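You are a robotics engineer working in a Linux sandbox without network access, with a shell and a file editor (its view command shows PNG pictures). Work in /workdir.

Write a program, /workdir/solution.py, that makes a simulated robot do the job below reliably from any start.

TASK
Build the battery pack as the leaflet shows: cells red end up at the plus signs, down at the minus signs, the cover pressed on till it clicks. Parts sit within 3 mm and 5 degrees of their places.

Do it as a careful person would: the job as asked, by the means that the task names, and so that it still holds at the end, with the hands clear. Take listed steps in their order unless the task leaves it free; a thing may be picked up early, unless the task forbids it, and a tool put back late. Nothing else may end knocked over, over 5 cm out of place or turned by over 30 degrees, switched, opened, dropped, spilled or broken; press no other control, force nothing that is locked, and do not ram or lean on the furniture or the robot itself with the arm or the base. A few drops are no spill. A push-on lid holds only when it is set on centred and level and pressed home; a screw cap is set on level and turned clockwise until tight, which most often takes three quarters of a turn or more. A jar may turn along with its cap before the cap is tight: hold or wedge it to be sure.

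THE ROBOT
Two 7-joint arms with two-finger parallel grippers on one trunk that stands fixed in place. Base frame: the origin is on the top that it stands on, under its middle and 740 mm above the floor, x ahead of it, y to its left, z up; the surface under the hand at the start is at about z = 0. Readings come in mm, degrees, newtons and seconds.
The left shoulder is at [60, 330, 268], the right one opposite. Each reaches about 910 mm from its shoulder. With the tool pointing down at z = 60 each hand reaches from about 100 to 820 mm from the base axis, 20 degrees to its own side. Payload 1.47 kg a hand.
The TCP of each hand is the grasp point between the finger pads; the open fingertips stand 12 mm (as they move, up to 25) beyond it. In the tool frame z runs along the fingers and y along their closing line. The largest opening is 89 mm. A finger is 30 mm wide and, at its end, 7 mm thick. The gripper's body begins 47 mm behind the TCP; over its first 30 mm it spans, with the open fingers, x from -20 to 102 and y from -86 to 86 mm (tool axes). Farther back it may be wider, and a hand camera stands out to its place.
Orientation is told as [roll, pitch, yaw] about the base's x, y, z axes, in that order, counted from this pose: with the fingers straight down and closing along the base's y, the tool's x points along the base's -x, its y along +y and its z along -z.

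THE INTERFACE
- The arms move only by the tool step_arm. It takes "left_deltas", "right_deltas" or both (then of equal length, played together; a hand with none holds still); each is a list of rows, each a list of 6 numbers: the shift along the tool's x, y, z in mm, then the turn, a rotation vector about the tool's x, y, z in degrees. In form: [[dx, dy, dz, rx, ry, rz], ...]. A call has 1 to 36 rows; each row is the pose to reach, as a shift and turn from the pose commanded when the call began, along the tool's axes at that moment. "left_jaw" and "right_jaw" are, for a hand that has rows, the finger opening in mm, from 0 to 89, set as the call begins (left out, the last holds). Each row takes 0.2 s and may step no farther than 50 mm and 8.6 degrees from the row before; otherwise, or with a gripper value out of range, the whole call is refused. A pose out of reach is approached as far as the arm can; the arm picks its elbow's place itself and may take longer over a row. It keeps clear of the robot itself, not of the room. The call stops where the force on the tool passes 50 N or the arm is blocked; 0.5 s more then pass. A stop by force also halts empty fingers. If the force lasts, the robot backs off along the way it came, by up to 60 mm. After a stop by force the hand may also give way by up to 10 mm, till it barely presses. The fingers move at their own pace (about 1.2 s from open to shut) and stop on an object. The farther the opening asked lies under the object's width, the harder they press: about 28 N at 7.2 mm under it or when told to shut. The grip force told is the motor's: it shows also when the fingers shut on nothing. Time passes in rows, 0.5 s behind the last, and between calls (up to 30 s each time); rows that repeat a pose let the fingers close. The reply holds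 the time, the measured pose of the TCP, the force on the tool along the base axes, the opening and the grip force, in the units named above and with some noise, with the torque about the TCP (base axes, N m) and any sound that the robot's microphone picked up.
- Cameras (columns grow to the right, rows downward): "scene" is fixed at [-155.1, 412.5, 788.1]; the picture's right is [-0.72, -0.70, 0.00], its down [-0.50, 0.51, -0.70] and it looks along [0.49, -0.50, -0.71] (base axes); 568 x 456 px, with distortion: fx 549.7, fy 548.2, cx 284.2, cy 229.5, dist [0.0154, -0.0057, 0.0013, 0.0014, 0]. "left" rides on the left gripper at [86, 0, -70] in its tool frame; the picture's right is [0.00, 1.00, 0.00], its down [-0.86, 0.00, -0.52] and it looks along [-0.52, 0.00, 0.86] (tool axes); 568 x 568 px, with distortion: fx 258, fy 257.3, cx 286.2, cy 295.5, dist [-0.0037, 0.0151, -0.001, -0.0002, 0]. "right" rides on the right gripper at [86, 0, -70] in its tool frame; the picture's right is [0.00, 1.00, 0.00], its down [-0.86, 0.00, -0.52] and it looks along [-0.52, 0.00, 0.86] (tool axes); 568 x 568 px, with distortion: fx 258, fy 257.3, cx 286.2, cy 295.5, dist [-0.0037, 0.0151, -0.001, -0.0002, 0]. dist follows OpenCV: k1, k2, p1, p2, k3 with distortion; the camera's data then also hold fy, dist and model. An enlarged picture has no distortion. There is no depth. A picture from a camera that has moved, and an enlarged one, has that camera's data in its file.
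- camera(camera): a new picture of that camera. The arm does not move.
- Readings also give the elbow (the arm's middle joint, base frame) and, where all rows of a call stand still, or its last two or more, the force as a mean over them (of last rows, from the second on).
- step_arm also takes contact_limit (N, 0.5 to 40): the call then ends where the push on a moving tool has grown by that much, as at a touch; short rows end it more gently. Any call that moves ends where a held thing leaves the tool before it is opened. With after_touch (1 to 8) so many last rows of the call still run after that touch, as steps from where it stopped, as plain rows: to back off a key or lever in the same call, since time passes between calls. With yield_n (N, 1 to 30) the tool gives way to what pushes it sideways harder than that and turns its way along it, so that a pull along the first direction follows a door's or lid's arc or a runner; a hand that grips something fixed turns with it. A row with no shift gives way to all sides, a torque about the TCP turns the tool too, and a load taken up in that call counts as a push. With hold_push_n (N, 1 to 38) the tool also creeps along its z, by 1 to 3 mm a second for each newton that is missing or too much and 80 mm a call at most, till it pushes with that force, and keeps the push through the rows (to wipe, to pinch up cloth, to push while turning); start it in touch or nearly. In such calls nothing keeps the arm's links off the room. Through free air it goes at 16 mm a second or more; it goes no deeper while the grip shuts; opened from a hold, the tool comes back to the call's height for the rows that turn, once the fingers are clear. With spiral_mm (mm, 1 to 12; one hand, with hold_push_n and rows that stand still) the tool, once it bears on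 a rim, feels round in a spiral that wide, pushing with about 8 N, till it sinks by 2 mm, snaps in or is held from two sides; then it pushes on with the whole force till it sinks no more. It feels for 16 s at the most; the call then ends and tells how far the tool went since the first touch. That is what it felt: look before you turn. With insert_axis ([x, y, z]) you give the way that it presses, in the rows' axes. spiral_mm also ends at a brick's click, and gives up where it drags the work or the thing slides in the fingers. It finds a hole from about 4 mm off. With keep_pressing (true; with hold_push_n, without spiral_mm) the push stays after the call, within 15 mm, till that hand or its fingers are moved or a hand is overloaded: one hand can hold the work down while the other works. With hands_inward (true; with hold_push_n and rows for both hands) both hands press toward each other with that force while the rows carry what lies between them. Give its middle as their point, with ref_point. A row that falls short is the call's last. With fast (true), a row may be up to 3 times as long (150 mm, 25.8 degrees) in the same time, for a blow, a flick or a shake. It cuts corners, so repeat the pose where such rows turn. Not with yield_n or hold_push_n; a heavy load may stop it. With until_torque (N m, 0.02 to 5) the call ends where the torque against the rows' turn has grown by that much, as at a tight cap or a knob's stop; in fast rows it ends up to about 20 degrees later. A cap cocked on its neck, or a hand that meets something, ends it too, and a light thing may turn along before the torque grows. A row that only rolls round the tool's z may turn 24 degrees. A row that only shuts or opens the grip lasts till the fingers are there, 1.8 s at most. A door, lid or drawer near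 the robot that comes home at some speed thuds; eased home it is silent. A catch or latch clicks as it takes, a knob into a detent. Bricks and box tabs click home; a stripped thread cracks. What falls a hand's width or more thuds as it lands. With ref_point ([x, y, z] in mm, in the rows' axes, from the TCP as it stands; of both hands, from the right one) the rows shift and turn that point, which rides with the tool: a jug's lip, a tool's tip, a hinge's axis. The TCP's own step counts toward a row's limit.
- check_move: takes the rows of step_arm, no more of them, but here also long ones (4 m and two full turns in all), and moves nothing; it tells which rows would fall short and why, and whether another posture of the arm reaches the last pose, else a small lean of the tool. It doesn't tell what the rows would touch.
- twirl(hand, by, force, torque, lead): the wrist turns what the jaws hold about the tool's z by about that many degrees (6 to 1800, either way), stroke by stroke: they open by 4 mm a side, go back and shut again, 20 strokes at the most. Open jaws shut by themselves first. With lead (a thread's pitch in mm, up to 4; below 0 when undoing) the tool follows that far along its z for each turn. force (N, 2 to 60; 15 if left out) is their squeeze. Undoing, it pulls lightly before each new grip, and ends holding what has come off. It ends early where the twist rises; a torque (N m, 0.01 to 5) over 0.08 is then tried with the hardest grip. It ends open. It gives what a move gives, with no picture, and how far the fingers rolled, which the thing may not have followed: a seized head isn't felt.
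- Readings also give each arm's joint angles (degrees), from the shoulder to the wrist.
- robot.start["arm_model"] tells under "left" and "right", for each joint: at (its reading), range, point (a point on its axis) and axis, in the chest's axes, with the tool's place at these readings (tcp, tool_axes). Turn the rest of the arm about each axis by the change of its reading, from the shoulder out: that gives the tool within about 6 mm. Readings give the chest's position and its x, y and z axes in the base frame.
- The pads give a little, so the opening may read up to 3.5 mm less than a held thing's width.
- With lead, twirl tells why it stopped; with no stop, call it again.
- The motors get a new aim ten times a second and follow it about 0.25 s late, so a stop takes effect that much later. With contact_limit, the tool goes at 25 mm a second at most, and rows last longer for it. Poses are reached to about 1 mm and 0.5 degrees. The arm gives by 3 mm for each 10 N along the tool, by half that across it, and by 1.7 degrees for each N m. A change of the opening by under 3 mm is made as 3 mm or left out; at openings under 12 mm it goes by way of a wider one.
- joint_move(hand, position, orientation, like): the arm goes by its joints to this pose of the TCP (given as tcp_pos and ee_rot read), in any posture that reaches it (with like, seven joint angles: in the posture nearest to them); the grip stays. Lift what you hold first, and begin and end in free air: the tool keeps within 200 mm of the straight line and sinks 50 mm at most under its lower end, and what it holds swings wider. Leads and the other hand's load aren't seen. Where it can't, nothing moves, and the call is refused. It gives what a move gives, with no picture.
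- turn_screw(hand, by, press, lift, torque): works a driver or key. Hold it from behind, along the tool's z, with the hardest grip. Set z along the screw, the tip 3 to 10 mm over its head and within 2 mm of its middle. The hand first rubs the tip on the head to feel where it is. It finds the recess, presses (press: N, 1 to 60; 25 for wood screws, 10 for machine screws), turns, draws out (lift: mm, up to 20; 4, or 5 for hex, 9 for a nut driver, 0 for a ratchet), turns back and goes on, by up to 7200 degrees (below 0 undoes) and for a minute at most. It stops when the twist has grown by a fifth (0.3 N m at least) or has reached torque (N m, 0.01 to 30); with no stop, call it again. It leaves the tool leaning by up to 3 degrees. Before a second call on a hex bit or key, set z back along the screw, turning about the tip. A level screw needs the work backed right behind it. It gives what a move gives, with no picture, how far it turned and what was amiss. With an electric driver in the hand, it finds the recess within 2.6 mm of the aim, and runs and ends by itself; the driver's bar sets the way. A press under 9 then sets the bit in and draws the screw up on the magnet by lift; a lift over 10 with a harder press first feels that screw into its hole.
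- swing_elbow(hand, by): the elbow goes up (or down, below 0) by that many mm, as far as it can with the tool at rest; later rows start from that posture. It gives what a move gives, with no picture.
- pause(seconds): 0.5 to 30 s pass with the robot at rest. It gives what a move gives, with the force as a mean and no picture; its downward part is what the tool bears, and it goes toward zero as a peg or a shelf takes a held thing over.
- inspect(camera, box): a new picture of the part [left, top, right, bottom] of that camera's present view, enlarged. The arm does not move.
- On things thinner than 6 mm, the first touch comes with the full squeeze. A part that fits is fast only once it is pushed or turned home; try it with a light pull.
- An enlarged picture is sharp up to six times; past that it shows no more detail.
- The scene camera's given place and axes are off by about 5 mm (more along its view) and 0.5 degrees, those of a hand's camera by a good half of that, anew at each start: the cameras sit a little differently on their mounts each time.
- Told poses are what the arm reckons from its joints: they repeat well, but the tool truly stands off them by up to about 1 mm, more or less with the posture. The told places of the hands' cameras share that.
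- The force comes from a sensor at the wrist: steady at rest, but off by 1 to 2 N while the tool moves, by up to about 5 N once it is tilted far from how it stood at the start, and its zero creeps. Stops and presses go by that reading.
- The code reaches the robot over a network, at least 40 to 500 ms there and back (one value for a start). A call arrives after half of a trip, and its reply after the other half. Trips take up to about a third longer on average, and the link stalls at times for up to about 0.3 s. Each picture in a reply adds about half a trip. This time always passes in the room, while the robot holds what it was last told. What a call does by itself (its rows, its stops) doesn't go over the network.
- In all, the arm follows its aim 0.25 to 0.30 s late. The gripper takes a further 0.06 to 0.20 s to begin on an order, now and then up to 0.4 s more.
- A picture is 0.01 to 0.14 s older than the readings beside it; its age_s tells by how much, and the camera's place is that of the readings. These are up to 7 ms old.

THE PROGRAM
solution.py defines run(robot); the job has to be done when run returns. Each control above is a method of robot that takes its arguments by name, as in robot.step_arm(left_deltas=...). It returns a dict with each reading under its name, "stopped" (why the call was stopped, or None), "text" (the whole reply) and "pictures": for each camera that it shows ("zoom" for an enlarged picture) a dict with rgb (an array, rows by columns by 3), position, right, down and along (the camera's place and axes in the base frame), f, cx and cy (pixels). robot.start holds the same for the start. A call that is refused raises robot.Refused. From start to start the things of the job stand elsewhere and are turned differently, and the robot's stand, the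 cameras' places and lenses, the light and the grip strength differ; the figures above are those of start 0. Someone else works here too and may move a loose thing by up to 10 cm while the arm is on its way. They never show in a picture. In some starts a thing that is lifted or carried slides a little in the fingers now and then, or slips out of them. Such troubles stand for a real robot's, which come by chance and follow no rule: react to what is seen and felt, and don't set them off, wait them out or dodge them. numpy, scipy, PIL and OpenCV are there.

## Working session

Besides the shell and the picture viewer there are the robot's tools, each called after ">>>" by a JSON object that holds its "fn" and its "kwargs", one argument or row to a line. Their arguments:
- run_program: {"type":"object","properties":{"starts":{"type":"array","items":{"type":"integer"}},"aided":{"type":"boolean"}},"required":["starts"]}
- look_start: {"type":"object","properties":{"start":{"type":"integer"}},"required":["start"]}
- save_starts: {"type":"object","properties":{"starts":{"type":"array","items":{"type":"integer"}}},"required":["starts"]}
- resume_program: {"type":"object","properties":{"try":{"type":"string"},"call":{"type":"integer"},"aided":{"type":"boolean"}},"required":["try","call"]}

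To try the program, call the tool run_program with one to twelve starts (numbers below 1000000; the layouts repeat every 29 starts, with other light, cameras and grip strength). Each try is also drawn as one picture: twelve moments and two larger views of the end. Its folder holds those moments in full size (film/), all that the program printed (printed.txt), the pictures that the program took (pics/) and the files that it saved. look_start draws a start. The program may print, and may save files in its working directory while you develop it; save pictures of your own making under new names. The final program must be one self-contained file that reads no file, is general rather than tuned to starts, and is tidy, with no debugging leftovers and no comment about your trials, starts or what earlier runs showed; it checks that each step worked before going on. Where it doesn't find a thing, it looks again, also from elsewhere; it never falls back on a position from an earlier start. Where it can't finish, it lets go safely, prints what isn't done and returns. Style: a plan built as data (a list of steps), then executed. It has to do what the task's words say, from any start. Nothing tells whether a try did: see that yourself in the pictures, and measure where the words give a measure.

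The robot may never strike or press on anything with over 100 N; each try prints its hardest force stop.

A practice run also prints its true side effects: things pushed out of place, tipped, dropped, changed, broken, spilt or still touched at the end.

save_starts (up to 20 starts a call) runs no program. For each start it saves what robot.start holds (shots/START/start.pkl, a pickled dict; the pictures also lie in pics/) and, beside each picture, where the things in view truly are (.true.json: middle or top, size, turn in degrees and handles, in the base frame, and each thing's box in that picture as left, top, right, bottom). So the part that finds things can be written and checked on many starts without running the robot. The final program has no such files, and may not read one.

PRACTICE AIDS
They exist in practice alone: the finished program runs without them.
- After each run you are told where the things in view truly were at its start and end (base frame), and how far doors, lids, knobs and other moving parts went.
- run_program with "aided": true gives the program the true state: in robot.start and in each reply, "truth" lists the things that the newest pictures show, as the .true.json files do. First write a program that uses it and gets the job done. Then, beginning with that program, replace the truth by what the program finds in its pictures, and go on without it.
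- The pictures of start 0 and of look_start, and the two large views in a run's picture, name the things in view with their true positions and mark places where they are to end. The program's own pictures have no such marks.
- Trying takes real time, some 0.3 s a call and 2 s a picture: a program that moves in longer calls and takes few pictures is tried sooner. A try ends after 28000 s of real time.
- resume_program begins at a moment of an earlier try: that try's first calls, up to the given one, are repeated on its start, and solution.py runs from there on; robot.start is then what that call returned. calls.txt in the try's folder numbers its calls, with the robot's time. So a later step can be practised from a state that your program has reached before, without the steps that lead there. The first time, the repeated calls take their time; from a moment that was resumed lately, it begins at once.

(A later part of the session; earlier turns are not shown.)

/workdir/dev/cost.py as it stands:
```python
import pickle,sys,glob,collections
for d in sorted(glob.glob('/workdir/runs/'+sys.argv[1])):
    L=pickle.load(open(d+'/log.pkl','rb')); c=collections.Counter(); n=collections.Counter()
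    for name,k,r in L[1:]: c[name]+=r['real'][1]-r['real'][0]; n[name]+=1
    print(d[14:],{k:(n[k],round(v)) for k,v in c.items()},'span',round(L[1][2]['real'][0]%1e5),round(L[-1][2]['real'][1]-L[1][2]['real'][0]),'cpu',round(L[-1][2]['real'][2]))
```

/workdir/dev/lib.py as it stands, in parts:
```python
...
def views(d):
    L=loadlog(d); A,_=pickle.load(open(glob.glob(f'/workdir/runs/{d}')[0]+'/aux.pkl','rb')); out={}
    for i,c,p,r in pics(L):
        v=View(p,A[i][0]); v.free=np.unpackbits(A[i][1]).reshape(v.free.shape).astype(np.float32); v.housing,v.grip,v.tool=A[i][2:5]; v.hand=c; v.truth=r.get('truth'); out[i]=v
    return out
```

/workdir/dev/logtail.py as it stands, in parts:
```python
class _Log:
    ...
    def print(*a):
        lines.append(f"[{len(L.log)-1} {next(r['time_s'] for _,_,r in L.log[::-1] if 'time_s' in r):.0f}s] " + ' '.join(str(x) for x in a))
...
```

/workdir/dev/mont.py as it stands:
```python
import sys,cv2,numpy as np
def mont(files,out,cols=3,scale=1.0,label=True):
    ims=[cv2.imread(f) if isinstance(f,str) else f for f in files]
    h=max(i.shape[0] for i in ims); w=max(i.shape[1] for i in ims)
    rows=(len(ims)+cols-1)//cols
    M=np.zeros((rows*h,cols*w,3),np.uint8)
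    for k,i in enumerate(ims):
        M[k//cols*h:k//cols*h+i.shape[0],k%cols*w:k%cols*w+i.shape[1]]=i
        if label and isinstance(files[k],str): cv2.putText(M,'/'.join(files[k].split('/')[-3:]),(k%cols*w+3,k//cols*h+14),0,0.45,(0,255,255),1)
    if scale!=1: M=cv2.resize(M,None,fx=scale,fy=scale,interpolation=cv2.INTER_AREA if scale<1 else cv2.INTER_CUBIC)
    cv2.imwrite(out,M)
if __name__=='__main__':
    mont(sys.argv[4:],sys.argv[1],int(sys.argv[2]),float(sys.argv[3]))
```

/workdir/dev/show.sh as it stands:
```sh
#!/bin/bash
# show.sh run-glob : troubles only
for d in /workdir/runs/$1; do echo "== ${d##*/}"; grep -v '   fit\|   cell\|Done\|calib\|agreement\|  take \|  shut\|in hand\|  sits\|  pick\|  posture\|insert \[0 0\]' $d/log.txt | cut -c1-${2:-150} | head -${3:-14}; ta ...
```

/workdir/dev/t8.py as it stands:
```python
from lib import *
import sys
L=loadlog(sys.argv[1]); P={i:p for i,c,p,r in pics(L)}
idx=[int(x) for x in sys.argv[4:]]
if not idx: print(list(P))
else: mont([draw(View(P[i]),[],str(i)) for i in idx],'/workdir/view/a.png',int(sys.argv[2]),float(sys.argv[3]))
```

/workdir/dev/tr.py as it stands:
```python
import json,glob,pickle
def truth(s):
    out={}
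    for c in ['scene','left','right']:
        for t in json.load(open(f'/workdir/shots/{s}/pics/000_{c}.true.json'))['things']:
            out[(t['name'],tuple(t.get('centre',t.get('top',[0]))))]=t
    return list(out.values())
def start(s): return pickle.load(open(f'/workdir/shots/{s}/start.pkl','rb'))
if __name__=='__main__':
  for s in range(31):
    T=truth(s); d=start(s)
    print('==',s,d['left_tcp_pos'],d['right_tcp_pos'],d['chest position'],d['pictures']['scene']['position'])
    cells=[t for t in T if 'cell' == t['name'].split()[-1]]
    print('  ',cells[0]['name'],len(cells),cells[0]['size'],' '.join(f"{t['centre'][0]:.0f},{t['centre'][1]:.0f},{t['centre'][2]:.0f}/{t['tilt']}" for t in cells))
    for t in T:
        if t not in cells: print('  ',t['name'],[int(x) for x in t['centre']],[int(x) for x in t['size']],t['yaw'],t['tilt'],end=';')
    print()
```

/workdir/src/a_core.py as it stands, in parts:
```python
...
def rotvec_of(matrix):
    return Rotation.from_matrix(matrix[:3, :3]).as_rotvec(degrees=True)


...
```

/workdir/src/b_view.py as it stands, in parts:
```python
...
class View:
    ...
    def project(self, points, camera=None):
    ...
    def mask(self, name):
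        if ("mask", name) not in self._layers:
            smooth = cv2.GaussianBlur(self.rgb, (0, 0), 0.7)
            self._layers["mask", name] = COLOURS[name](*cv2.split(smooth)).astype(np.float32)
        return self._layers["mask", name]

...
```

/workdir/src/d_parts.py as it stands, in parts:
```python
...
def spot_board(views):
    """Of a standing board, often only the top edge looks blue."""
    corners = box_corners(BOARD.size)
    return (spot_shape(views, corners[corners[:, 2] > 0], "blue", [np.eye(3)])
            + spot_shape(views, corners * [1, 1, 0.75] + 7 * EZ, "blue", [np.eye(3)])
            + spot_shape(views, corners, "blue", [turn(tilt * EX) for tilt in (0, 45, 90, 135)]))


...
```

>>> {"fn": "run_program", "kwargs": {
  "starts": [1,3,14,16,2,9]
}}

```text
start 1: the program ran to its end; ended at 337 s after 197 calls; force stops 0; side effects: none; picture: runs/013_start1/film.png
truly, at the start (base frame, mm): green cell middle [261.0, 292.0, 44.0], turned -90.0 degrees; green cell middle [260.0, 242.0, 44.0], turned -90.0 degrees; green cell middle [260.0, 192.0, 44.0], turned -90.0 degrees; green cell middle [311.0, 317.0, 44.0], turned -90.0 degrees; green cell middle [310.0, 267.0, 44.0], turned -90.0 degrees; green cell middle [310.0, 217.0, 44.0], turned -90.0 degrees; green cell middle [310.0, 167.0, 44.0], turned -90.0 degrees; green cell middle [361.0, 291.0, 44.0], turned -90.0 degrees; green cell middle [360.0, 241.0, 44.0], turned -90.0 degrees; green cell middle [436.0, 173.0, 42.0], turned -38.0 degrees; blue circuit board middle [433.0, 241.0, 37.0], turned -90.0 degrees; white cell spacer middle [319.0, -341.0, 22.0], turned -96.0 degrees; yellow contact plate middle [397.0, -349.0, 19.0], turned -96.0 degrees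; red pack cover middle [250.0, -277.0, 26.0], turned 76.0 degrees; cell housing middle [349.0, -50.0, 53.0], turned -90.0 degrees; battery leaflet middle [571.0, -99.0, 133.0], turned -85.0 degrees
truly, at the end (base frame, mm): green cell middle [331.0, -50.0, 51.0], turned -91.0 degrees; green cell middle [352.0, -29.0, 51.0], turned -91.0 degrees; green cell middle [351.0, -91.0, 51.0], turned -106.0 degrees; green cell middle [331.0, -7.0, 51.0], turned -91.0 degrees; green cell middle [331.0, -29.0, 51.0], turned -103.0 degrees; green cell middle [352.0, -7.0, 51.0], turned -32.0 degrees; blue circuit board middle [366.0, -50.0, 55.0], turned -90.0 degrees; red pack cover middle [345.0, -50.0, 79.0], turned 90.0 degrees; cell board middle [340.0, 241.0, 15.0], turned -90.0 degrees; pack parts board middle [303.0, -339.0, 9.0], turned -96.0 degrees; orange t-shirt middle [455.0, -564.0, 35.0], its own corners (two of the hem, then the upper outer ends) [[460.0, -483.0, 2.0], [478.0, -559.0, 1.0], [357.0, -580.0, 1.0], [528.0, -503.0, 3.0]], the middle of its top edge [403.0, -655.0, 2.0], 17% lying open; battery leaflet middle [571.0, -99.0, 133.0], turned -85.0 degrees; cell housing middle [349.0, -50.0, 53.0], turned -90.0 degrees; pack jig middle [345.0, -50.0, 16.0], turned -90.0 degrees
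[196 334s] Done: cover pressed on.

start 3: the program ran to its end; ended at 484 s after 268 calls; force stops 3, the hardest at 57 N; side effects: bp jig was pushed out of place; picture: runs/013_start3/film.png
truly, at the start (base frame, mm): green cell middle [214.0, 290.0, 33.0], turned 28.0 degrees; green cell middle [270.0, 235.0, 44.0], turned -90.0 degrees; green cell middle [206.0, 186.0, 33.0], turned -69.0 degrees; green cell middle [320.0, 310.0, 44.0], turned -90.0 degrees; green cell middle [320.0, 260.0, 44.0], turned -90.0 degrees; green cell middle [320.0, 210.0, 44.0], turned -90.0 degrees; green cell middle [314.0, 87.0, 16.0], turned -1.0 degrees; green cell middle [401.0, 276.0, 42.0], turned 122.0 degrees; green cell middle [370.0, 235.0, 44.0], turned -90.0 degrees; green cell middle [415.0, 159.0, 42.0], turned 125.0 degrees; blue circuit board middle [443.0, 235.0, 37.0], turned -90.0 degrees; white cell spacer middle [352.0, -336.0, 22.0], turned -88.0 degrees; yellow contact plate middle [430.0, -333.0, 19.0], turned -88.0 degrees; red pack cover middle [246.0, -330.0, 26.0], turned 116.0 degrees; battery leaflet middle [599.0, -155.0, 133.0], turned -93.0 degrees; cell housing middle [349.0, -50.0, 53.0], turned -90.0 degrees
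truly, at the end (base frame, mm): green cell middle [207.0, -24.0, 51.0], turned -37.0 degrees; green cell middle [223.0, -10.0, 51.0], turned -140.0 degrees; green cell middle [225.0, 19.0, 51.0], turned -135.0 degrees; green cell middle [209.0, 6.0, 51.0], turned -151.0 degrees; green cell middle [175.0, -52.0, 51.0], turned -140.0 degrees; green cell middle [177.0, -22.0, 51.0], turned -140.0 degrees; green cell middle [161.0, -36.0, 51.0], turned 120.0 degrees; green cell middle [239.0, 3.0, 51.0], turned 74.0 degrees; green cell middle [191.0, -38.0, 51.0], turned -139.0 degrees; green cell middle [193.0, -8.0, 51.0], turned 29.0 degrees; blue circuit board middle [208.0, -41.0, 72.0], turned -141.0 degrees; white cell spacer middle [347.0, -42.0, 5.0], turned -109.0 degrees; yellow contact plate middle [430.0, -333.0, 19.0], turned -88.0 degrees; red pack cover middle [246.0, -330.0, 26.0], turned 116.0 degrees; cell board middle [383.0, 235.0, 15.0], turned -90.0 degrees; pack parts board middle [336.0, -336.0, 9.0], turned -88.0 degrees
[266 480s] Stopped: the spacer is not in its place after 7 tries. Not done: spacer over the cells; c

start 14: the program ran to its end; ended at 317 s after 151 calls; force stops 0; side effects: none; picture: runs/013_start14/film.png
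truly, at the start (base frame, mm): green cell middle [220.0, 435.0, 44.0], turned -90.0 degrees; green cell middle [220.0, 385.0, 44.0], turned -90.0 degrees; green cell middle [154.0, 341.0, 33.0], turned -67.0 degrees; green cell middle [270.0, 460.0, 44.0], turned -90.0 degrees; green cell middle [270.0, 410.0, 44.0], turned -90.0 degrees; green cell middle [270.0, 360.0, 44.0], turned -90.0 degrees; green cell middle [298.0, 240.0, 16.0], turned -176.0 degrees; green cell middle [320.0, 435.0, 44.0], turned -90.0 degrees; green cell middle [320.0, 385.0, 44.0], turned -90.0 degrees; green cell middle [320.0, 335.0, 44.0], turned -90.0 degrees; blue circuit board middle [393.0, 385.0, 37.0], turned -90.0 degrees; white cell spacer middle [282.0, -183.0, 22.0], turned -94.0 degrees; yellow contact plate middle [360.0, -188.0, 19.0], turned -94.0 degrees; red pack cover middle [193.0, -136.0, 26.0], turned -91.0 degrees; orange t-shirt middle [405.0, -414.0, 35.0], its own corners (two of the hem, then the upper outer ends) [[410.0, -333.0, 2.0], [428.0, -409.0, 1.0], [307.0, -430.0, 1.0], [478.0, -353.0, 3.0]], the middle of its top edge [352.0, -506.0, 2.0], 17% lying open; pack parts board middle [267.0, -182.0, 9.0], turned -94.0 degrees
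truly, at the end (base frame, mm): green cell middle [281.0, 100.0, 51.0], turned -90.0 degrees; green cell middle [220.0, 385.0, 44.0], turned -90.0 degrees; green cell middle [154.0, 341.0, 33.0], turned -67.0 degrees; green cell middle [270.0, 460.0, 44.0], turned -90.0 degrees; green cell middle [302.0, 143.0, 51.0], turned -90.0 degrees; green cell middle [270.0, 360.0, 44.0], turned -90.0 degrees; green cell middle [298.0, 240.0, 16.0], turned -176.0 degrees; green cell middle [301.0, 100.0, 51.0], turned -90.0 degrees; green cell middle [320.0, 385.0, 44.0], turned -90.0 degrees; green cell middle [281.0, 142.0, 51.0], turned -90.0 degrees; blue circuit board middle [393.0, 385.0, 37.0], turned -90.0 degrees; white cell spacer middle [282.0, -183.0, 22.0], turned -94.0 degrees; yellow contact plate middle [360.0, -188.0, 19.0], turned -94.0 degrees; red pack cover middle [193.0, -136.0, 26.0], turned -91.0 degrees; cell board middle [300.0, 385.0, 15.0], turned -90.0 degrees; orange t-shirt middle [405.0, -414.0, 35.0], its own corners (two of the hem, then the upper outer ends) [[410.0, -333.0, 2.0], [428.0, -409.0, 1.0], [307.0, -430.0, 1.0], [478.0, -353.0, 3.0]], the middle of its top edge [352.0, -506.0, 2.0], 17% lying open
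[150 312s] Stopped: the cell is not in its place after 7 tries. Not done: cell, red end up, in bore

start 16: the program ran to its end; ended at 583 s after 299 calls; force stops 0; side effects: none; picture: runs/013_start16/film.png
truly, at the start (base frame, mm): green cell middle [182.0, 391.0, 9.0], turned -89.0 degrees; green cell middle [270.0, 335.0, 44.0], turned -90.0 degrees; green cell middle [178.0, 280.0, 9.0], turned 90.0 degrees; green cell middle [320.0, 410.0, 44.0], turned -90.0 degrees; green cell middle [320.0, 360.0, 44.0], turned -90.0 degrees; green cell middle [320.0, 310.0, 44.0], turned -90.0 degrees; green cell middle [303.0, 189.0, 16.0], turned 128.0 degrees; green cell middle [370.0, 385.0, 44.0], turned -90.0 degrees; green cell middle [370.0, 335.0, 44.0], turned -90.0 degrees; green cell middle [423.0, 196.0, 9.0], turned -168.0 degrees; blue circuit board middle [443.0, 335.0, 37.0], turned -90.0 degrees; white cell spacer middle [350.0, -227.0, 22.0], turned -95.0 degrees; yellow contact plate middle [427.0, -235.0, 19.0], turned -95.0 degrees; red pack cover middle [245.0, -174.0, 26.0], turned -77.0 degrees; battery leaflet middle [611.0, 49.0, 133.0], turned -91.0 degrees; cell housing middle [349.0, 50.0, 53.0], turned -90.0 degrees
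truly, at the end (base frame, mm): green cell middle [351.0, 8.0, 51.0], turned 34.0 degrees; green cell middle [330.0, 29.0, 51.0], turned -90.0 degrees; green cell middle [330.0, 8.0, 51.0], turned -86.0 degrees; green cell middle [330.0, 71.0, 51.0], turned -90.0 degrees; green cell middle [330.0, 92.0, 51.0], turned -90.0 degrees; green cell middle [351.0, 71.0, 51.0], turned -90.0 degrees; green cell middle [330.0, 50.0, 51.0], turned -90.0 degrees; green cell middle [351.0, 92.0, 51.0], turned -90.0 degrees; green cell middle [351.0, 29.0, 51.0], turned -79.0 degrees; green cell middle [351.0, 50.0, 51.0], turned 97.0 degrees; blue circuit board middle [366.0, 50.0, 55.0], turned -90.0 degrees; red pack cover middle [345.0, 50.0, 79.0], turned -90.0 degrees; cell board middle [362.0, 335.0, 15.0], turned -89.0 degrees; pack parts board middle [334.0, -226.0, 9.0], turned -95.0 degrees; orange t-shirt middle [455.0, -464.0, 35.0], its own corners (two of the hem, then the upper outer ends) [[460.0, -383.0, 2.0], [478.0, -459.0, 1.0], [357.0, -480.0, 1.0], [528.0, -403.0, 3.0]], the middle of its top edge [402.0, -556.0, 2.0], 17% lying open; cell housing middle [349.0, 50.0, 53.0], turned -90.0 degrees
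[297 580s] Done: cover pressed on.

start 2: the program ran to its end; ended at 416 s after 204 calls; force stops 0; side effects: none; picture: runs/013_start2/film.png
truly, at the start (base frame, mm): green cell middle [219.0, 141.0, 44.0], turned -86.0 degrees; green cell middle [222.0, 91.0, 44.0], turned -86.0 degrees; green cell middle [225.0, 41.0, 44.0], turned -86.0 degrees; green cell middle [267.0, 169.0, 44.0], turned -86.0 degrees; green cell middle [270.0, 119.0, 44.0], turned -86.0 degrees; green cell middle [273.0, 70.0, 44.0], turned -86.0 degrees; green cell middle [276.0, 20.0, 44.0], turned -86.0 degrees; green cell middle [319.0, 148.0, 44.0], turned -86.0 degrees; green cell middle [322.0, 98.0, 44.0], turned -86.0 degrees; green cell middle [394.0, 20.0, 42.0], turned 75.0 degrees; blue circuit board middle [395.0, 102.0, 37.0], turned -86.0 degrees; white cell spacer middle [296.0, -480.0, 22.0], turned -88.0 degrees; yellow contact plate middle [374.0, -477.0, 19.0], turned -88.0 degrees; red pack cover middle [168.0, -465.0, 26.0], turned 68.0 degrees; battery leaflet middle [554.0, -218.0, 133.0], turned -91.0 degrees; cell housing middle [299.0, -200.0, 53.0], turned -90.0 degrees
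truly, at the end (base frame, mm): green cell middle [302.0, -241.0, 51.0], turned -83.0 degrees; green cell middle [280.0, -178.0, 51.0], turned -84.0 degrees; green cell middle [280.0, -241.0, 51.0], turned -84.0 degrees; green cell middle [302.0, -221.0, 51.0], turned -82.0 degrees; green cell middle [302.0, -158.0, 51.0], turned -86.0 degrees; green cell middle [301.0, -179.0, 51.0], turned -84.0 degrees; green cell middle [281.0, -199.0, 51.0], turned -84.0 degrees; green cell middle [302.0, -200.0, 51.0], turned -87.0 degrees; green cell middle [280.0, -220.0, 51.0], turned -84.0 degrees; green cell middle [281.0, -158.0, 51.0], turned 65.0 degrees; blue circuit board middle [316.0, -200.0, 55.0], turned -90.0 degrees; red pack cover middle [295.0, -200.0, 79.0], turned 90.0 degrees; cell board middle [302.0, 96.0, 15.0], turned -86.0 degrees; pack parts board middle [280.0, -481.0, 9.0], turned -88.0 degrees; orange t-shirt middle [405.0, -714.0, 35.0], its own corners (two of the hem, then the upper outer ends) [[410.0, -633.0, 2.0], [428.0, -709.0, 1.0], [307.0, -730.0, 1.0], [478.0, -653.0, 3.0]], the middle of its top edge [353.0, -806.0, 2.0], 17% lying open; cell housing middle [299.0, -200.0, 53.0], turned -90.0 degrees
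[203 412s] Done: cover pressed on.

start 9: the program ran to its end; ended at 449 s after 239 calls; force stops 0; side effects: none; picture: runs/013_start9/film.png
truly, at the start (base frame, mm): green cell middle [270.0, 235.0, 44.0], turned -90.0 degrees; green cell middle [270.0, 185.0, 44.0], turned -90.0 degrees; green cell middle [320.0, 310.0, 44.0], turned -90.0 degrees; green cell middle [320.0, 260.0, 44.0], turned -90.0 degrees; green cell middle [320.0, 210.0, 44.0], turned -90.0 degrees; green cell middle [320.0, 160.0, 44.0], turned -90.0 degrees; green cell middle [370.0, 285.0, 44.0], turned -90.0 degrees; green cell middle [370.0, 235.0, 44.0], turned -90.0 degrees; green cell middle [370.0, 185.0, 44.0], turned -90.0 degrees; blue circuit board middle [443.0, 235.0, 37.0], turned -90.0 degrees; white cell spacer middle [374.0, -336.0, 22.0], turned -88.0 degrees; yellow contact plate middle [452.0, -334.0, 19.0], turned -88.0 degrees; red pack cover middle [256.0, -311.0, 26.0], turned -94.0 degrees; battery leaflet middle [606.0, -20.0, 133.0], turned -89.0 degrees; cell housing middle [349.0, -50.0, 53.0], turned -90.0 degrees; pack jig middle [345.0, -50.0, 16.0], turned -90.0 degrees
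truly, at the end (base frame, mm): green cell middle [328.0, -88.0, 51.0], turned 125.0 degrees; green cell middle [328.0, -25.0, 51.0], turned -90.0 degrees; green cell middle [328.0, -46.0, 51.0], turned -90.0 degrees; green cell middle [328.0, -67.0, 51.0], turned -89.0 degrees; green cell middle [349.0, -4.0, 51.0], turned -99.0 degrees; green cell middle [349.0, -25.0, 51.0], turned -103.0 degrees; green cell middle [349.0, -46.0, 51.0], turned -89.0 degrees; green cell middle [328.0, -4.0, 51.0], turned -91.0 degrees; green cell middle [349.0, -67.0, 51.0], turned -87.0 degrees; green cell middle [349.0, -88.0, 51.0], turned -105.0 degrees; blue circuit board middle [364.0, -46.0, 70.0], turned -90.0 degrees; white cell spacer middle [435.0, -53.0, 5.0], turned -88.0 degrees; yellow contact plate middle [452.0, -334.0, 19.0], turned -88.0 degrees; red pack cover middle [256.0, -311.0, 26.0], turned -94.0 degrees; cell board middle [372.0, 235.0, 15.0], turned -90.0 degrees; pack parts board middle [358.0, -337.0, 9.0], turned -88.0 degrees
[236 442s]   posture left -1000 -> 38 [  5.  44.  48. 106. -41.  51. -16.] [ 21.  22.  30. 102. -12.
```

```bash
cd /workdir; python3 dev/cost.py '013*'; dev/show.sh '013*' 170 22
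```

```text
013_start1 {'joint_move': (5, 11), 'step_arm': (137, 370), 'inspect': (55, 71)} span 8561 463 cpu 13
013_start14 {'joint_move': (5, 15), 'step_arm': (99, 258), 'inspect': (47, 76)} span 8597 370 cpu 23
013_start16 {'joint_move': (10, 23), 'step_arm': (218, 615), 'inspect': (70, 96)} span 8561 750 cpu 18
013_start2 {'joint_move': (8, 17), 'step_arm': (141, 419), 'inspect': (55, 86)} span 8561 533 cpu 13
013_start3 {'joint_move': (11, 26), 'step_arm': (182, 519), 'inspect': (74, 102)} span 8591 674 cpu 30
013_start9 {'joint_move': (7, 13), 'step_arm': (160, 460), 'inspect': (72, 99)} span 8561 606 cpu 37
== 013_start1
[23 40s] survey [320.91 214.13  62.  ]
[158 270s] survey [ 320.91 -315.87   62.  ]
[191 328s]   ! snap None
[191 328s]   press 26 [345.5 -50.5  93.7] [-7.4 -3.5 25.9]
[196 334s] Done: cover pressed on.
== 013_start14
[23 51s] survey [269.97 364.5   62.  ]
[76 164s] Trying again: the fingers did not close squarely on the cell.
[83 174s] survey [153.64 342.24  33.47]
[88 188s] Trying again: the fingers did not close squarely on the cell.
[95 199s] survey [153.82 342.05  33.77]
[100 212s] Trying again: the fingers did not close squarely on the cell.
[107 223s] survey [154.2  342.05  34.24]
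[112 237s] Trying again: the fingers did not close squarely on the cell.
[119 248s] survey [153.77 342.23  33.66]
[124 260s] Trying again: the fingers did not close squarely on the cell.
[131 271s] survey [154.22 342.08  34.08]
[136 284s] Trying again: the fingers did not close squarely on the cell.
[145 299s] survey [154.19 342.19  34.17]
[150 312s] Trying again: the fingers did not close squarely on the cell.
[150 312s] Stopped: the cell is not in its place after 7 tries. Not done: cell, red end up, in bore 9; cell, red end up, in bore 10; cell, red end down, in bore 3; cell, 
[150 312s] Stopped: the cell is not in its place after 7 tries. Not done: cell, 
== 013_start16
[23 45s] survey [319.22 314.51  62.  ]
[56 110s]   handover 90.0 0.0 45.0 0.0 | -15.0 43.0 12.0 0.0
[80 159s]   handover 90.0 0.0 41.0 0.0 | 105.0 -11.0 -40.0 -0.0
[109 228s] REFUSED joint_move it found no way there; nothing moved
[111 232s]   handover 90.0 -0.0 60.0 -0.0 | 180.0 -60.0 0.0 0.0
[129 268s]   insert [0.9 0. ] [ 0.15  1.31 44.39] rel 5.625 [ 0.1 -0.6  0.9]
[130 269s]   insert [0.9 0. ] [-0.55  0.21 44.09] rel 5.625 [ 0.  -0.5  1. ]
[132 272s]   insert [-0.9  0. ] [-0.05 -0.19 44.09] rel 5.625 [ 0.1 -0.7  0.9]
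[133 274s]   insert [-0.9  0. ] [-0.65 -1.59 43.99] rel 5.625 [-0.1 -0.4  0.5]
[135 277s]   insert [0.  0.9] [-1.05  0.11 43.89] rel 5.625 [-0.2 -0.4  0.6]
[136 278s]   insert [0.  0.9] [-1.45  0.11 43.89] rel 5.625 [-0.3 -0.4  1.1]
[138 281s]   insert [ 0.  -0.9] [ 1.05 -0.09 43.89] rel 5.625 [-0.1 -0.2  0.8]
[139 283s]   insert [ 0.  -0.9] [-0.05  0.31 43.59] rel 5.625 [-0.5 -0.2  0.9]
[141 286s]   insert [0.9 0.9] [-0.85  0.81 43.79] rel 5.625 [-0.6 -0.5  0.9]
[142 288s]   insert [0.9 0.9] [-1.65  0.91 43.89] rel 5.625 [-0.2 -0.6  1. ]
[144 291s]   insert [-0.9  0.9] [-0.65 -1.29 43.99] rel 5.625 [-0.2 -0.6  0.7]
[145 292s]   insert [-0.9  0.9] [-1.95 -0.29 43.89] rel 5.625 [-0.4 -0.3  0.8]
[147 297s]   insert [-0.9 -0.9] [ 1.05 -1.39  5.99] rel 5.625 [-0.4 -0.3  1. ]
[162 324s]   handover 90.0 0.0 60.0 0.0 | 180.0 -60.0 0.0 0.0
[230 460s] Trying again: the fingers did not close squarely on the circuit board.
[237 470s] survey [457.3  335.33  39.81]
[256 504s] survey [ 319.22 -215.49   62.  ]
[297 580s] Done: cover pressed on.
== 013_start2
[21 43s] survey [269.27  66.06  62.01]
[165 334s] survey [ 269.27 -463.94   62.01]
[198 404s]   ! snap None
[198 404s]   press 26 [ 295.5 -200.5   94.4] [-8.3 -8.8 23.8]
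[203 412s] Done: cover pressed on.
== 013_start3
[23 40s] survey [321.23 216.12  62.01]
[31 54s] survey [321.23 -28.88  62.01]
[40 70s] survey [ 321.23 -313.88   62.01]
[47 82s] survey [156.23  51.12  62.01]
[82 151s] Trying again: the cell is no longer where it was seen.
[89 159s] survey [325.22 249.17  42.93]
[118 215s]   handover 90.0 -0.0 41.0 -0.0 | 105.0 -11.0 -40.0 -0.0
[176 326s] REFUSED joint_move it found no way there; nothing moved
[189 351s] Trying again: the fingers did not close squarely on the circuit board.
[198 362s] survey [456.06 236.8   37.57]
[221 406s] Trying again: something is in the way of the spacer.
[225 411s] Trying again: something is in the way of the spacer.
[226 414s]   ! None stopped in row 11 (right hand): the force on the tool passed its limit at 50 N (the readings are from after the stop); the commanded pose is now the m
[226 414s] Trying again: the right arm was stopped in row 11 (right hand): the force on the tool passed its limit at 50 N (the readings are from after the stop); the comm
[227 416s]   ! None stopped in row 5 (right hand): the force on the tool passed its limit at 50 N (the readings are from after the stop); the commanded pose is now the me
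[227 416s] Trying again: the right arm was stopped in row 5 (right hand): the force on the tool passed its limit at 50 N (the readings are from after the stop); the comma
[229 419s] Trying again: the right arm fell short of its aim.
[232 424s]   ! None stopped in row 3 (right hand): the force on the tool passed its limit at 57 N (the readings are from after the stop); the commanded pose is now the me
[232 424s] Trying again: the spacer is not between the fingers.
[243 441s] survey [208.7   1.4  98.7]
[247 450s]   ! thud, thud None
[252 454s] survey [ 321.23 -313.88   62.01]
[266 480s] Stopped: the spacer is not in its place after 7 tries. Not done: spac
== 013_start9
[23 39s] survey [319.87 215.2   62.01]
[62 109s]   insert [0.9 0. ] [-0.42 -0.56 45.15] rel 0.46875 [-0.1 -0.1  0.3]
[63 111s]   insert [0.9 0. ] [ 0.78 -1.56 45.35] rel 0.46875 [-0.2  0.2  0.5]
[65 116s]   insert [-0.9  0. ] [-0.32  0.54  1.95] rel 0.46875 [ 0.2 -1.7  0.9]
[168 300s] survey [ 319.87 -314.8    62.01]
[174 315s]   ! None stopped in row 12 (right hand): the held thing left the tool; the commanded pose is now the measured one
[174 315s] Trying again: the spacer is not between the fingers.
[175 317s]   ! None stopped in row 4 (right hand): the held thing left the tool; the commanded pose is now the measured one
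[175 317s] Trying again: the right arm was stopped in row 4 (right hand): the held thing left the tool; the commanded pose is now the measured one.
[186 333s] survey [353.4 -66.7 140.4]
[190 347s]   touched, short 16.0205343429599
[190 347s] Trying again: the fingers met something on their way to the spacer.
[199 362s] survey [434.95 -52.12   4.36]
[202 371s]   touched, short 8.311295112834046
[202 371s] Trying again: the fingers met something on their way to the spacer.
[209 379s] survey [434.74 -52.09   4.5 ]
[215 395s]   touched, short 16.445259607633158
[215 395s] Trying again: the fingers met something on their way to the spacer.
[222 406s] survey [434.48 -52.15   4.9 ]
[226 421s]   touched, short 9.05498272758001
[226 421s] Trying again: the fingers met something on their way to the spacer.
[233 432s] survey [434.61 -52.31   5.21]
[236 442s]   posture left -1000 -> 38 [  5.  44.  48. 106. -41.  51. -16.] [ 21.
```

View /workdir/runs/013_start3/film.png

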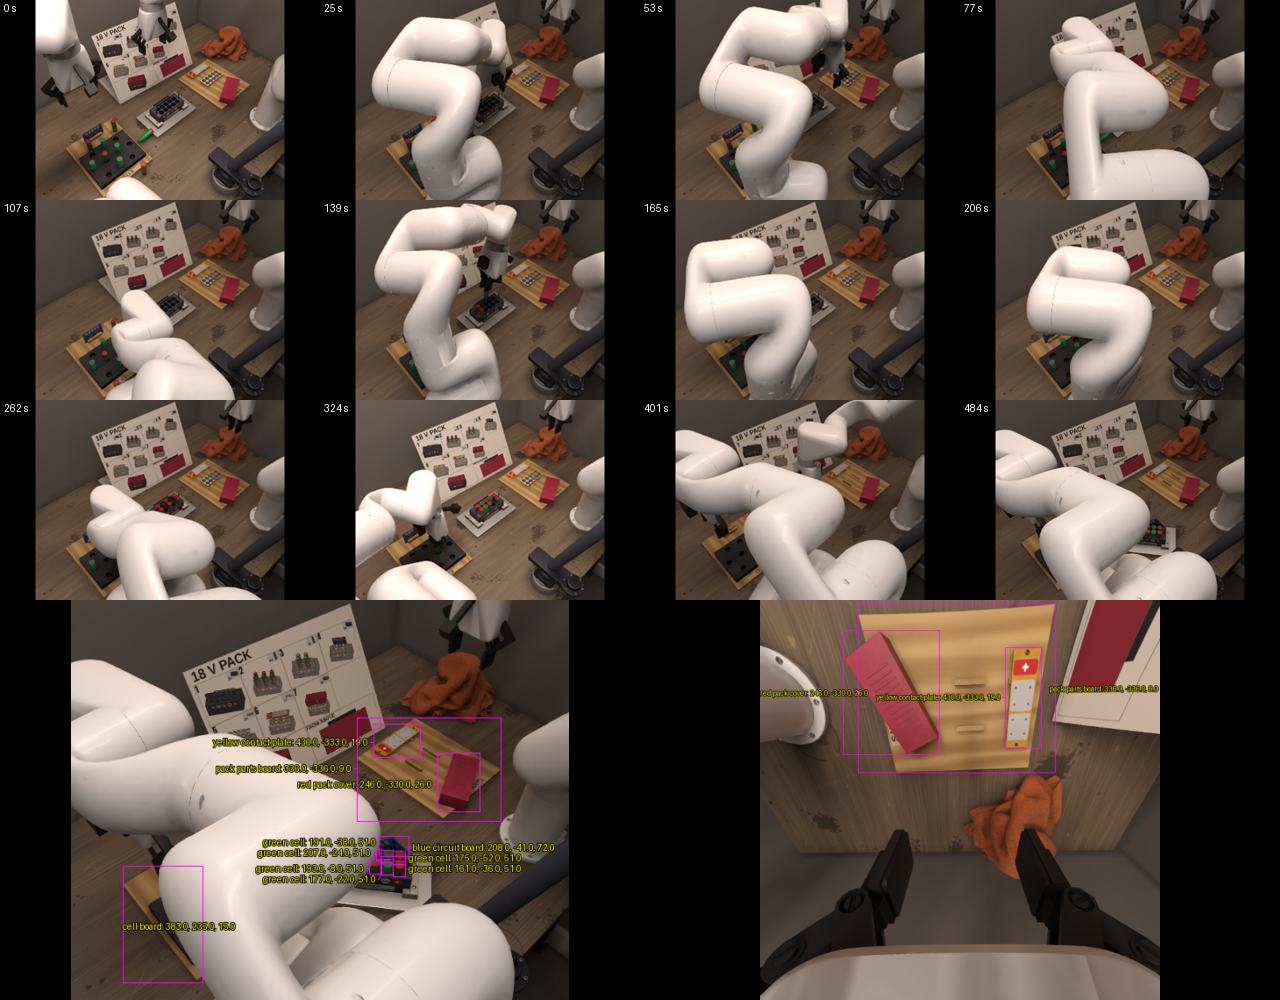

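```bash
cd /workdir && for s in 3 9 16; do echo == $s; awk '/bore 8/{f=1} f' runs/013_start$s/log.txt | grep -v '   fit\|   cell' | awk '{print} /Done: circuit/{exit}' | cut -c1-150; done; echo; for s in 1 2 3 9 16 14; do grep 'fit circuit' runs/013_start$s/log.txt | head -18 | sort -k6,6nr | head -2; done; grep -v '   fit\|   cell' runs/013_start14/log.txt | grep -A9 '^\[70 ' | cut -c1-170 | head -24
```

```text
== 3
[182 336s] Done: cell, red end down, in bore 8.
[182 336s]   pick 27 left [456.06 236.8   37.57] tool [439.36 233.6   71.57] 90.0 -26.0 -5.0 -0.0 open 20.0
[182 336s]   posture left -114 -> 33 [-70. -13. 123. 122.  14.  51. -45.] [ 27.   7.  30. 121.  -4.  52. -32.]
[186 344s]   take 0.51 [-0.82  0.47 -0.5  -0.24 -0.5   0.28]
[188 348s]   shut 7.2 27.9 [1.2 2.2 3.8]
[189 351s] Trying again: the fingers did not close squarely on the circuit board.
[192 355s]   posture left -4 -> 38 [ 14. -13.   3. 128.   1.  64. -73.] [-15. -15.  30. 128.   8.  65. -79.]
[198 362s] survey [456.06 236.8   37.57]
[198 362s]   pick 24 left [466.5  237.24  35.83] tool [452.5  231.06  70.64] 91.0 -22.0 -9.0 0.0 open 20.0
[200 367s]   take 0.63 [-1.    0.87 -1.49  1.53 -1.36  0.43]
[202 372s]   shut 5.5 27.0 [-1.8  0.8  8.8]
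[205 377s]   in hand 0.69 [-0.29 -0.51 -0.36 -0.43  0.07  0.22]
[206 381s]   insert [0 0] [-0.53 -0.83 25.76] rel 16.25 [0.3 0.7 0.9]
[210 385s]   sits 0.54 [-0.09  0.08  0.29 -0.04 -0.03 -0.02]
[210 385s] Done: circuit board in its slot.
== 9
[147 267s] Done: cell, red end down, in bore 8.
[147 267s]   pick 28 left [455.13 238.99  35.14] tool [439.57 230.82  68.99] 91.0 -25.0 -6.0 0.0 open 20.0
[149 271s]   take 0.41 [ 0.83 -0.18 -0.93 -1.05 -0.35 -0.33]
[151 275s]   shut 5.9 26.5 [-0.3 -1.5  1.8]
[154 281s]   in hand 0.56 [-0.44 -0.32  4.24 -0.31  5.95  0.17]
[156 283s]   in hand 0.63 [ 0.85 -0.17 -0.48 -0.17 -0.88 -0.01]
[157 287s]   insert [0 0] [-0.25  0.16 20.7 ] rel 13.40625 [-0.3  0.   0.3]
[161 291s]   sits 0.54 [ 0.05 -0.18 -0.26  0.07 -0.01  0.08]
[161 291s] Done: circuit board in its slot.
== 16
[225 449s] Done: cell, red end down, in bore 8.
[225 449s]   pick 33 left [457.3  335.33  39.81] tool [436.78 333.84  71.79] 90.0 -33.0 -2.0 0.0 open 20.0
[227 453s]   take 0.66 [-0.52 -0.2  -0.29 -0.73 -0.33  0.59]
[229 458s]   shut 7.9 27.5 [ 0.8 -2.6  0.8]
[230 460s] Trying again: the fingers did not close squarely on the circuit board.
[237 470s] survey [457.3  335.33  39.81]
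[237 470s]   pick 5 left [452.64 334.57  35.53] tool [449.42 334.2   73.41] 91.0 -5.0 -0.0 -0.0 open 20.0
[239 475s]   take 1.0 [ 0.11 -0.21  0.67 -0.63 -0.02  0.4 ]
[241 480s]   shut 4.1 25.4 [0.5 0.1 0.1]
[244 485s]   in hand 0.83 [ 0.11  0.53 -0.24  0.07 -0.07 -0.08]
[245 489s]   insert [0 0] [-0.28  0.15 17.58] rel 17.46875 [0.2 0.5 0. ]
[249 494s]   sits 1.0 [-0.13 -0.33  0.75  0.12  0.04 -0.17]
[249 494s] Done: circuit board in its slot.

[23 40s]    fit circuit board 0.85 [434.76 239.29  35.17] [ -0.05   0.12 -90.84]
[23 40s]    fit circuit board 0.8 [434.66 239.27  35.63] [ -0.22   0.52 -90.78]
[21 43s]    fit circuit board 0.82 [394.41 102.55  35.99] [  0.08  -0.04 -86.73]
[21 43s]    fit circuit board 0.82 [394.64 102.79  35.82] [  1.28   0.35 -86.93]
[23 40s]    fit circuit board 0.51 [457.26 239.98  35.01] [ 30.42  -9.39 -85.3 ]
[23 40s]    fit circuit board 0.5 [457.36 240.02  35.04] [ 30.64  -9.55 -85.08]
[23 39s]    fit circuit board 0.6 [455.13 238.99  35.14] [ 29.46  -8.8  -85.28]
[23 39s]    fit circuit board 0.56 [454.93 238.88  35.15] [ 28.58  -9.   -85.66]
[23 45s]    fit circuit board 0.62 [457.3  335.33  39.81] [ 27.42 -23.76 -87.21]
[23 45s]    fit circuit board 0.55 [437.44 335.43  35.85] [ -7.35   9.35 -89.25]
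[23 51s]    fit circuit board 0.82 [393.4 384.7  36.3] [ -0.01   0.04 -90.44]
[23 51s]    fit circuit board 0.81 [393.41 384.71  36.33] [ -0.01   0.04 -90.45]
```

```bash
cd /workdir/dev && cat > t11.py <<'E'
from lib import *
import lib
from tr import truth
ims=[]
for s in (3,9,16):
    W=views(f'013_start{s}'); K=sorted(W)[6:9]
    c=np.array([[t['centre'] for t in truth(s) if 'circuit' in t['name']][0]],float)
    for i in K:
        v=W[i]
        p=v.project(c)[0].astype(int)
        m=np.stack([v.mask('blue')]*3,2)*255
        for a in (np.clip(v.rgb[...,::-1]*1.5,0,255),m):
            a=np.pad(a,((80,80),(80,80),(0,0)))[p[1]:p[1]+160,p[0]+25:p[0]+135]
            ims.append(cv2.resize(a.astype(np.uint8),None,fx=2,fy=2,interpolation=0))
    for g in spot_board([W[i] for i in K]): print(s,g[:3,3]-c[0],rotvec_of(g))
cv2.imwrite('/workdir/view/a.png',np.vstack([np.hstack(ims[i:i+6]) for i in (0,6,12)]))
E
python3 t11.py; cp ../view/a.png ../view/b.png; python3 t8.py 013_start9 3 0.7 149 156 161 
```

```text
3 [-6.53  1.19 -1.43] [-14.22  12.23 -91.09]
3 [17.89  5.32 -0.47] [ 37.02 -17.47 -85.75]
3 [19.8   1.12  5.19] [ 32.54 -31.42 -86.14]
3 [13.84  5.64 -2.93] [ 28.71  -8.03 -86.41]
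3 [ 4.22  0.1  12.84] [-12.04 -33.58 -94.68]
3 [12.89  4.96 -3.01] [ 24.94  -8.72 -87.74]
3 [14.11  5.62 -2.54] [ 29.54  -8.77 -86.26]
3 [15.82 12.46 -7.91] [ 32.74   0.84 -84.39]
3 [13.34  5.13 -2.87] [ 26.23  -8.49 -87.64]
9 [-5.94  0.38 -3.1 ] [-10.53  10.03 -90.49]
9 [11.86  4.74 -2.61] [ 29.54  -8.97 -85.78]
9 [20.2   1.5   4.55] [ 38.4  -33.82 -85.31]
9 [ 7.71  2.93 -4.08] [ 16.68  -5.18 -88.8 ]
9 [ 4.79  8.54 -9.05] [ 19.56   9.97 -88.2 ]
9 [11.08  3.77 -3.79] [ 23.82  -8.57 -87.59]
9 [ 9.47  3.8  -3.71] [ 21.94  -5.92 -87.59]
9 [ 6.69  8.65 -8.5 ] [ 20.88   8.24 -86.64]
9 [11.28  3.87 -3.73] [ 24.37  -8.2  -87.62]
16 [-5.62 -0.34 -2.46] [ -9.26   7.91 -90.38]
16 [ 6.28  4.4  -5.03] [ 19.71   0.48 -85.  ]
16 [16.13  1.32  1.36] [ 31.28 -26.91 -86.65]
16 [ 5.76  2.05 -4.22] [ 13.56  -4.28 -88.64]
16 [ 3.35  8.01 -9.29] [ 20.04  10.71 -88.12]
16 [10.68  3.57 -3.66] [ 24.04  -8.41 -86.98]
16 [ 7.05  2.74 -4.11] [ 16.83  -4.81 -87.84]
16 [ 4.86  7.96 -8.68] [ 20.8    9.7  -86.48]
16 [10.88  3.85 -3.6 ] [ 24.99  -7.65 -86.82]
```

View /workdir/view/b.png

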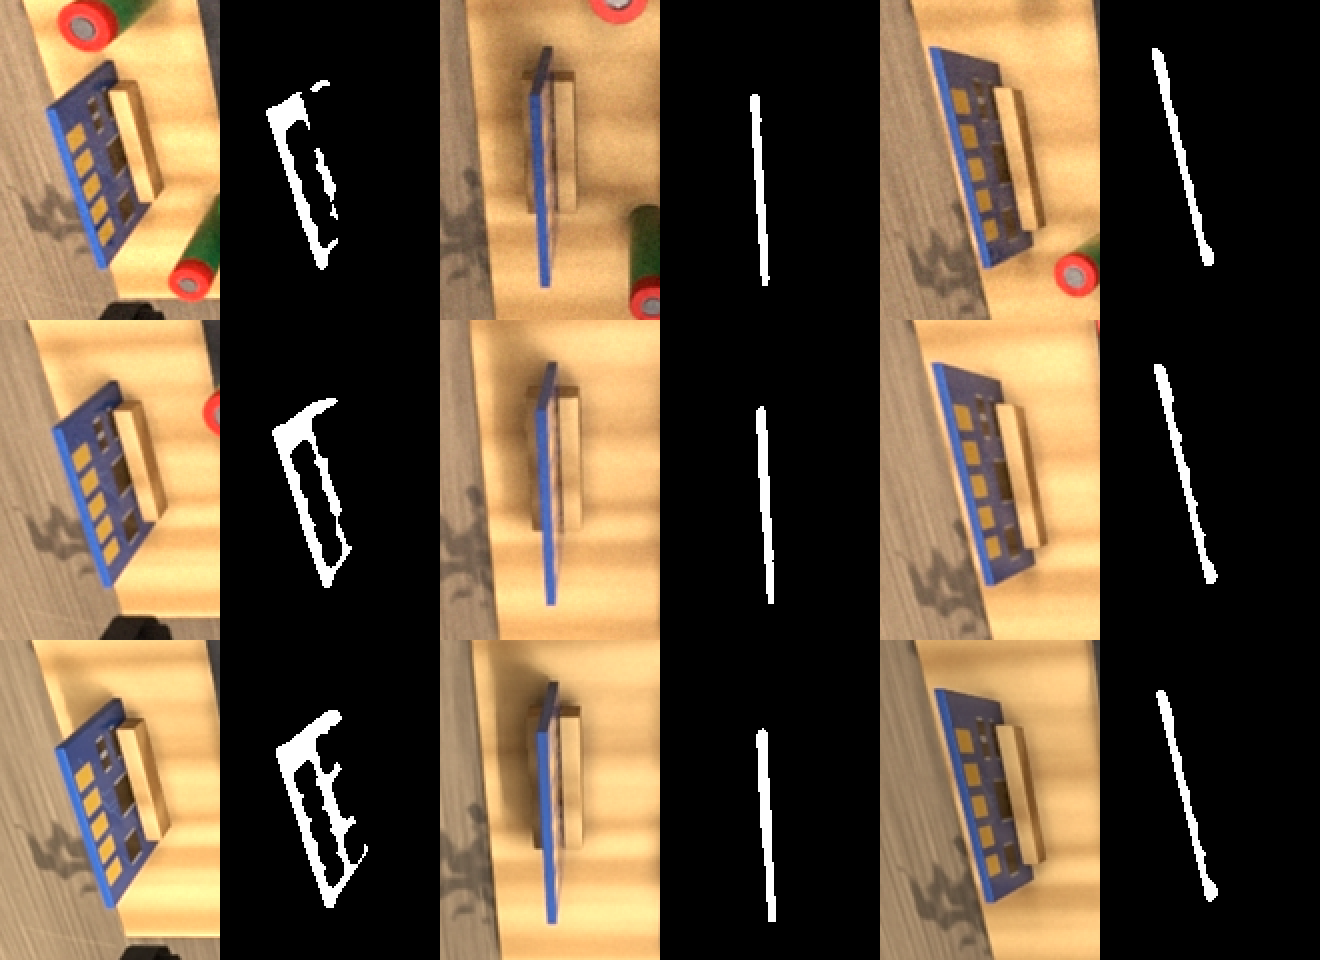

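View /workdir/view/a.png

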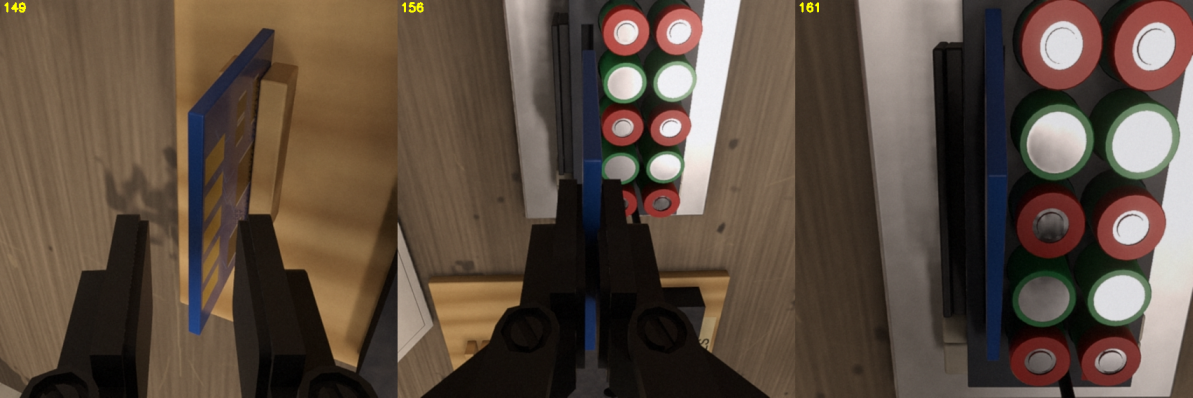

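```bash
cd /workdir && grep -v '   fit\|   cell' runs/013_start14/log.txt | awk '/bore 6/{f=1} f' | cut -c1-150 | head -18;  grep -v '   fit\|   cell' runs/013_start9/log.txt | awk '/Done: circuit/{f=1} f' | cut -c1-150 | head -24; python3 dev/t8.py 013_start14 3 0.7 73 85 97; cp view/a.png view/b.png; python3 dev/t8.py 013_start9 3 0.7 186 189 201
```

```text
[69 150s] Done: cell, red end up, in bore 6.
[69 150s]   pick 51 left [153.64 342.24  33.47] tool [157.56 341.2   80.87] 165.0 0.0 -30.0 -0.0 open 34.0
[69 150s]   posture left -15 -> 32 [-10. -44.  52. 155.  47.  60. -83.] [ 13. -34.  30. 156.  29.  53. -69.]
[73 158s]   take 0.97 [ 0.76 -2.24  0.12  0.01  0.64  0.  ]
[75 162s]   shut 0.0 22.7 [-0.1  0.1  0.2]
[76 164s] Trying again: the fingers did not close squarely on the cell.
[83 174s] survey [153.64 342.24  33.47]
[83 174s]   pick 65 left [153.82 342.05  33.77] tool [157.33 343.97  81.18] 210.0 -0.0 -30.0 -0.0 open 34.0
[85 182s]   take 0.68 [ 1.57 -1.35 -0.1  -0.48  0.41  0.  ]
[87 186s]   shut 0.0 21.8 [-0.2  0.2  0.3]
[88 188s] Trying again: the fingers did not close squarely on the cell.
[95 199s] survey [153.82 342.05  33.77]
[95 199s]   pick 72 left [154.2  342.05  34.24] tool [158.25 341.97  81.64] 180.0 -0.0 -30.0 0.0 open 34.0
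[97 206s]   take 0.97 [ 0.59 -1.98 -0.45 -0.19  0.94  0.01]
[99 211s]   shut 0.0 22.9 [0.  0.4 0.3]
[100 212s] Trying again: the fingers did not close squarely on the cell.
[107 223s] survey [154.2  342.05  34.24]
[107 223s]   pick 78 left [153.77 342.23  33.66] tool [157.73 343.18  81.06] 195.0 -0.0 -30.0 0.0 open 34.0
[161 291s] Done: circuit board in its slot.
[168 300s] survey [ 319.87 -314.8    62.01]
[168 300s]   pick 0 right [ 373.34 -336.92   21.72] tool [ 373.34 -336.91   44.1 ] -88.0 -0.0 -0.0 -0.0 open 60.0
[170 306s]   take 1.0 [-0.65 -0.39  0.72  0.08  0.12  0.03]
[172 310s]   shut 43.9 27.8 [0.5 0.3 0.1]
[174 315s]   ! None stopped in row 12 (right hand): the held thing left the tool; the commanded pose is now the measured one
[174 315s] Trying again: the spacer is not between the fingers.
[175 317s]   ! None stopped in row 4 (right hand): the held thing left the tool; the commanded pose is now the measured one
[175 317s] Trying again: the right arm was stopped in row 4 (right hand): the held thing left the tool; the commanded pose is now the measured one.
[178 323s]   sits 0.16 [-0.16 -0.12  0.07  0.06  0.11 -0.26]
[180 325s]   sits 0.16 [-0.24  0.05  0.02  0.05  0.05 -0.47]
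[186 333s] survey [353.4 -66.7 140.4]
[186 333s]   pick 329 right [434.95 -52.12   4.36] tool [434.96 -52.2   26.74] -89.0 -0.0 0.0 0.0 open 51.0
[189 345s]   take 1.0 [ 0.88 -0.66  1.04 -0.03 -0.02  0.46]
[190 347s]   touched, short 16.0205343429599
[190 347s] Trying again: the fingers met something on their way to the spacer.
[193 354s]   posture left -24 -> 40 [-22. -23.  60. 126.  22.  68. -63.] [ 45. -11.   0. 126.   0.  64. -45.]
[199 362s] survey [434.95 -52.12   4.36]
[199 362s]   pick 334 left [434.74 -52.09   4.5 ] tool [434.74 -52.16  26.88] 91.0 0.0 -0.0 -0.0 open 51.0
[201 368s]   take 1.0 [ 1.52 -0.3   1.01 -0.16 -0.07  0.12]
[202 371s]   touched, short 8.311295112834046
[202 371s] Trying again: the fingers met something on their way to the spacer.
[209 379s] survey [434.74 -52.09   4.5 ]
[209 379s]   pick 340 right [434.48 -52.15   4.9 ] tool [434.94 -74.19  27.25] -89.0 -0.0 0.0 0.0 open 51.0
```

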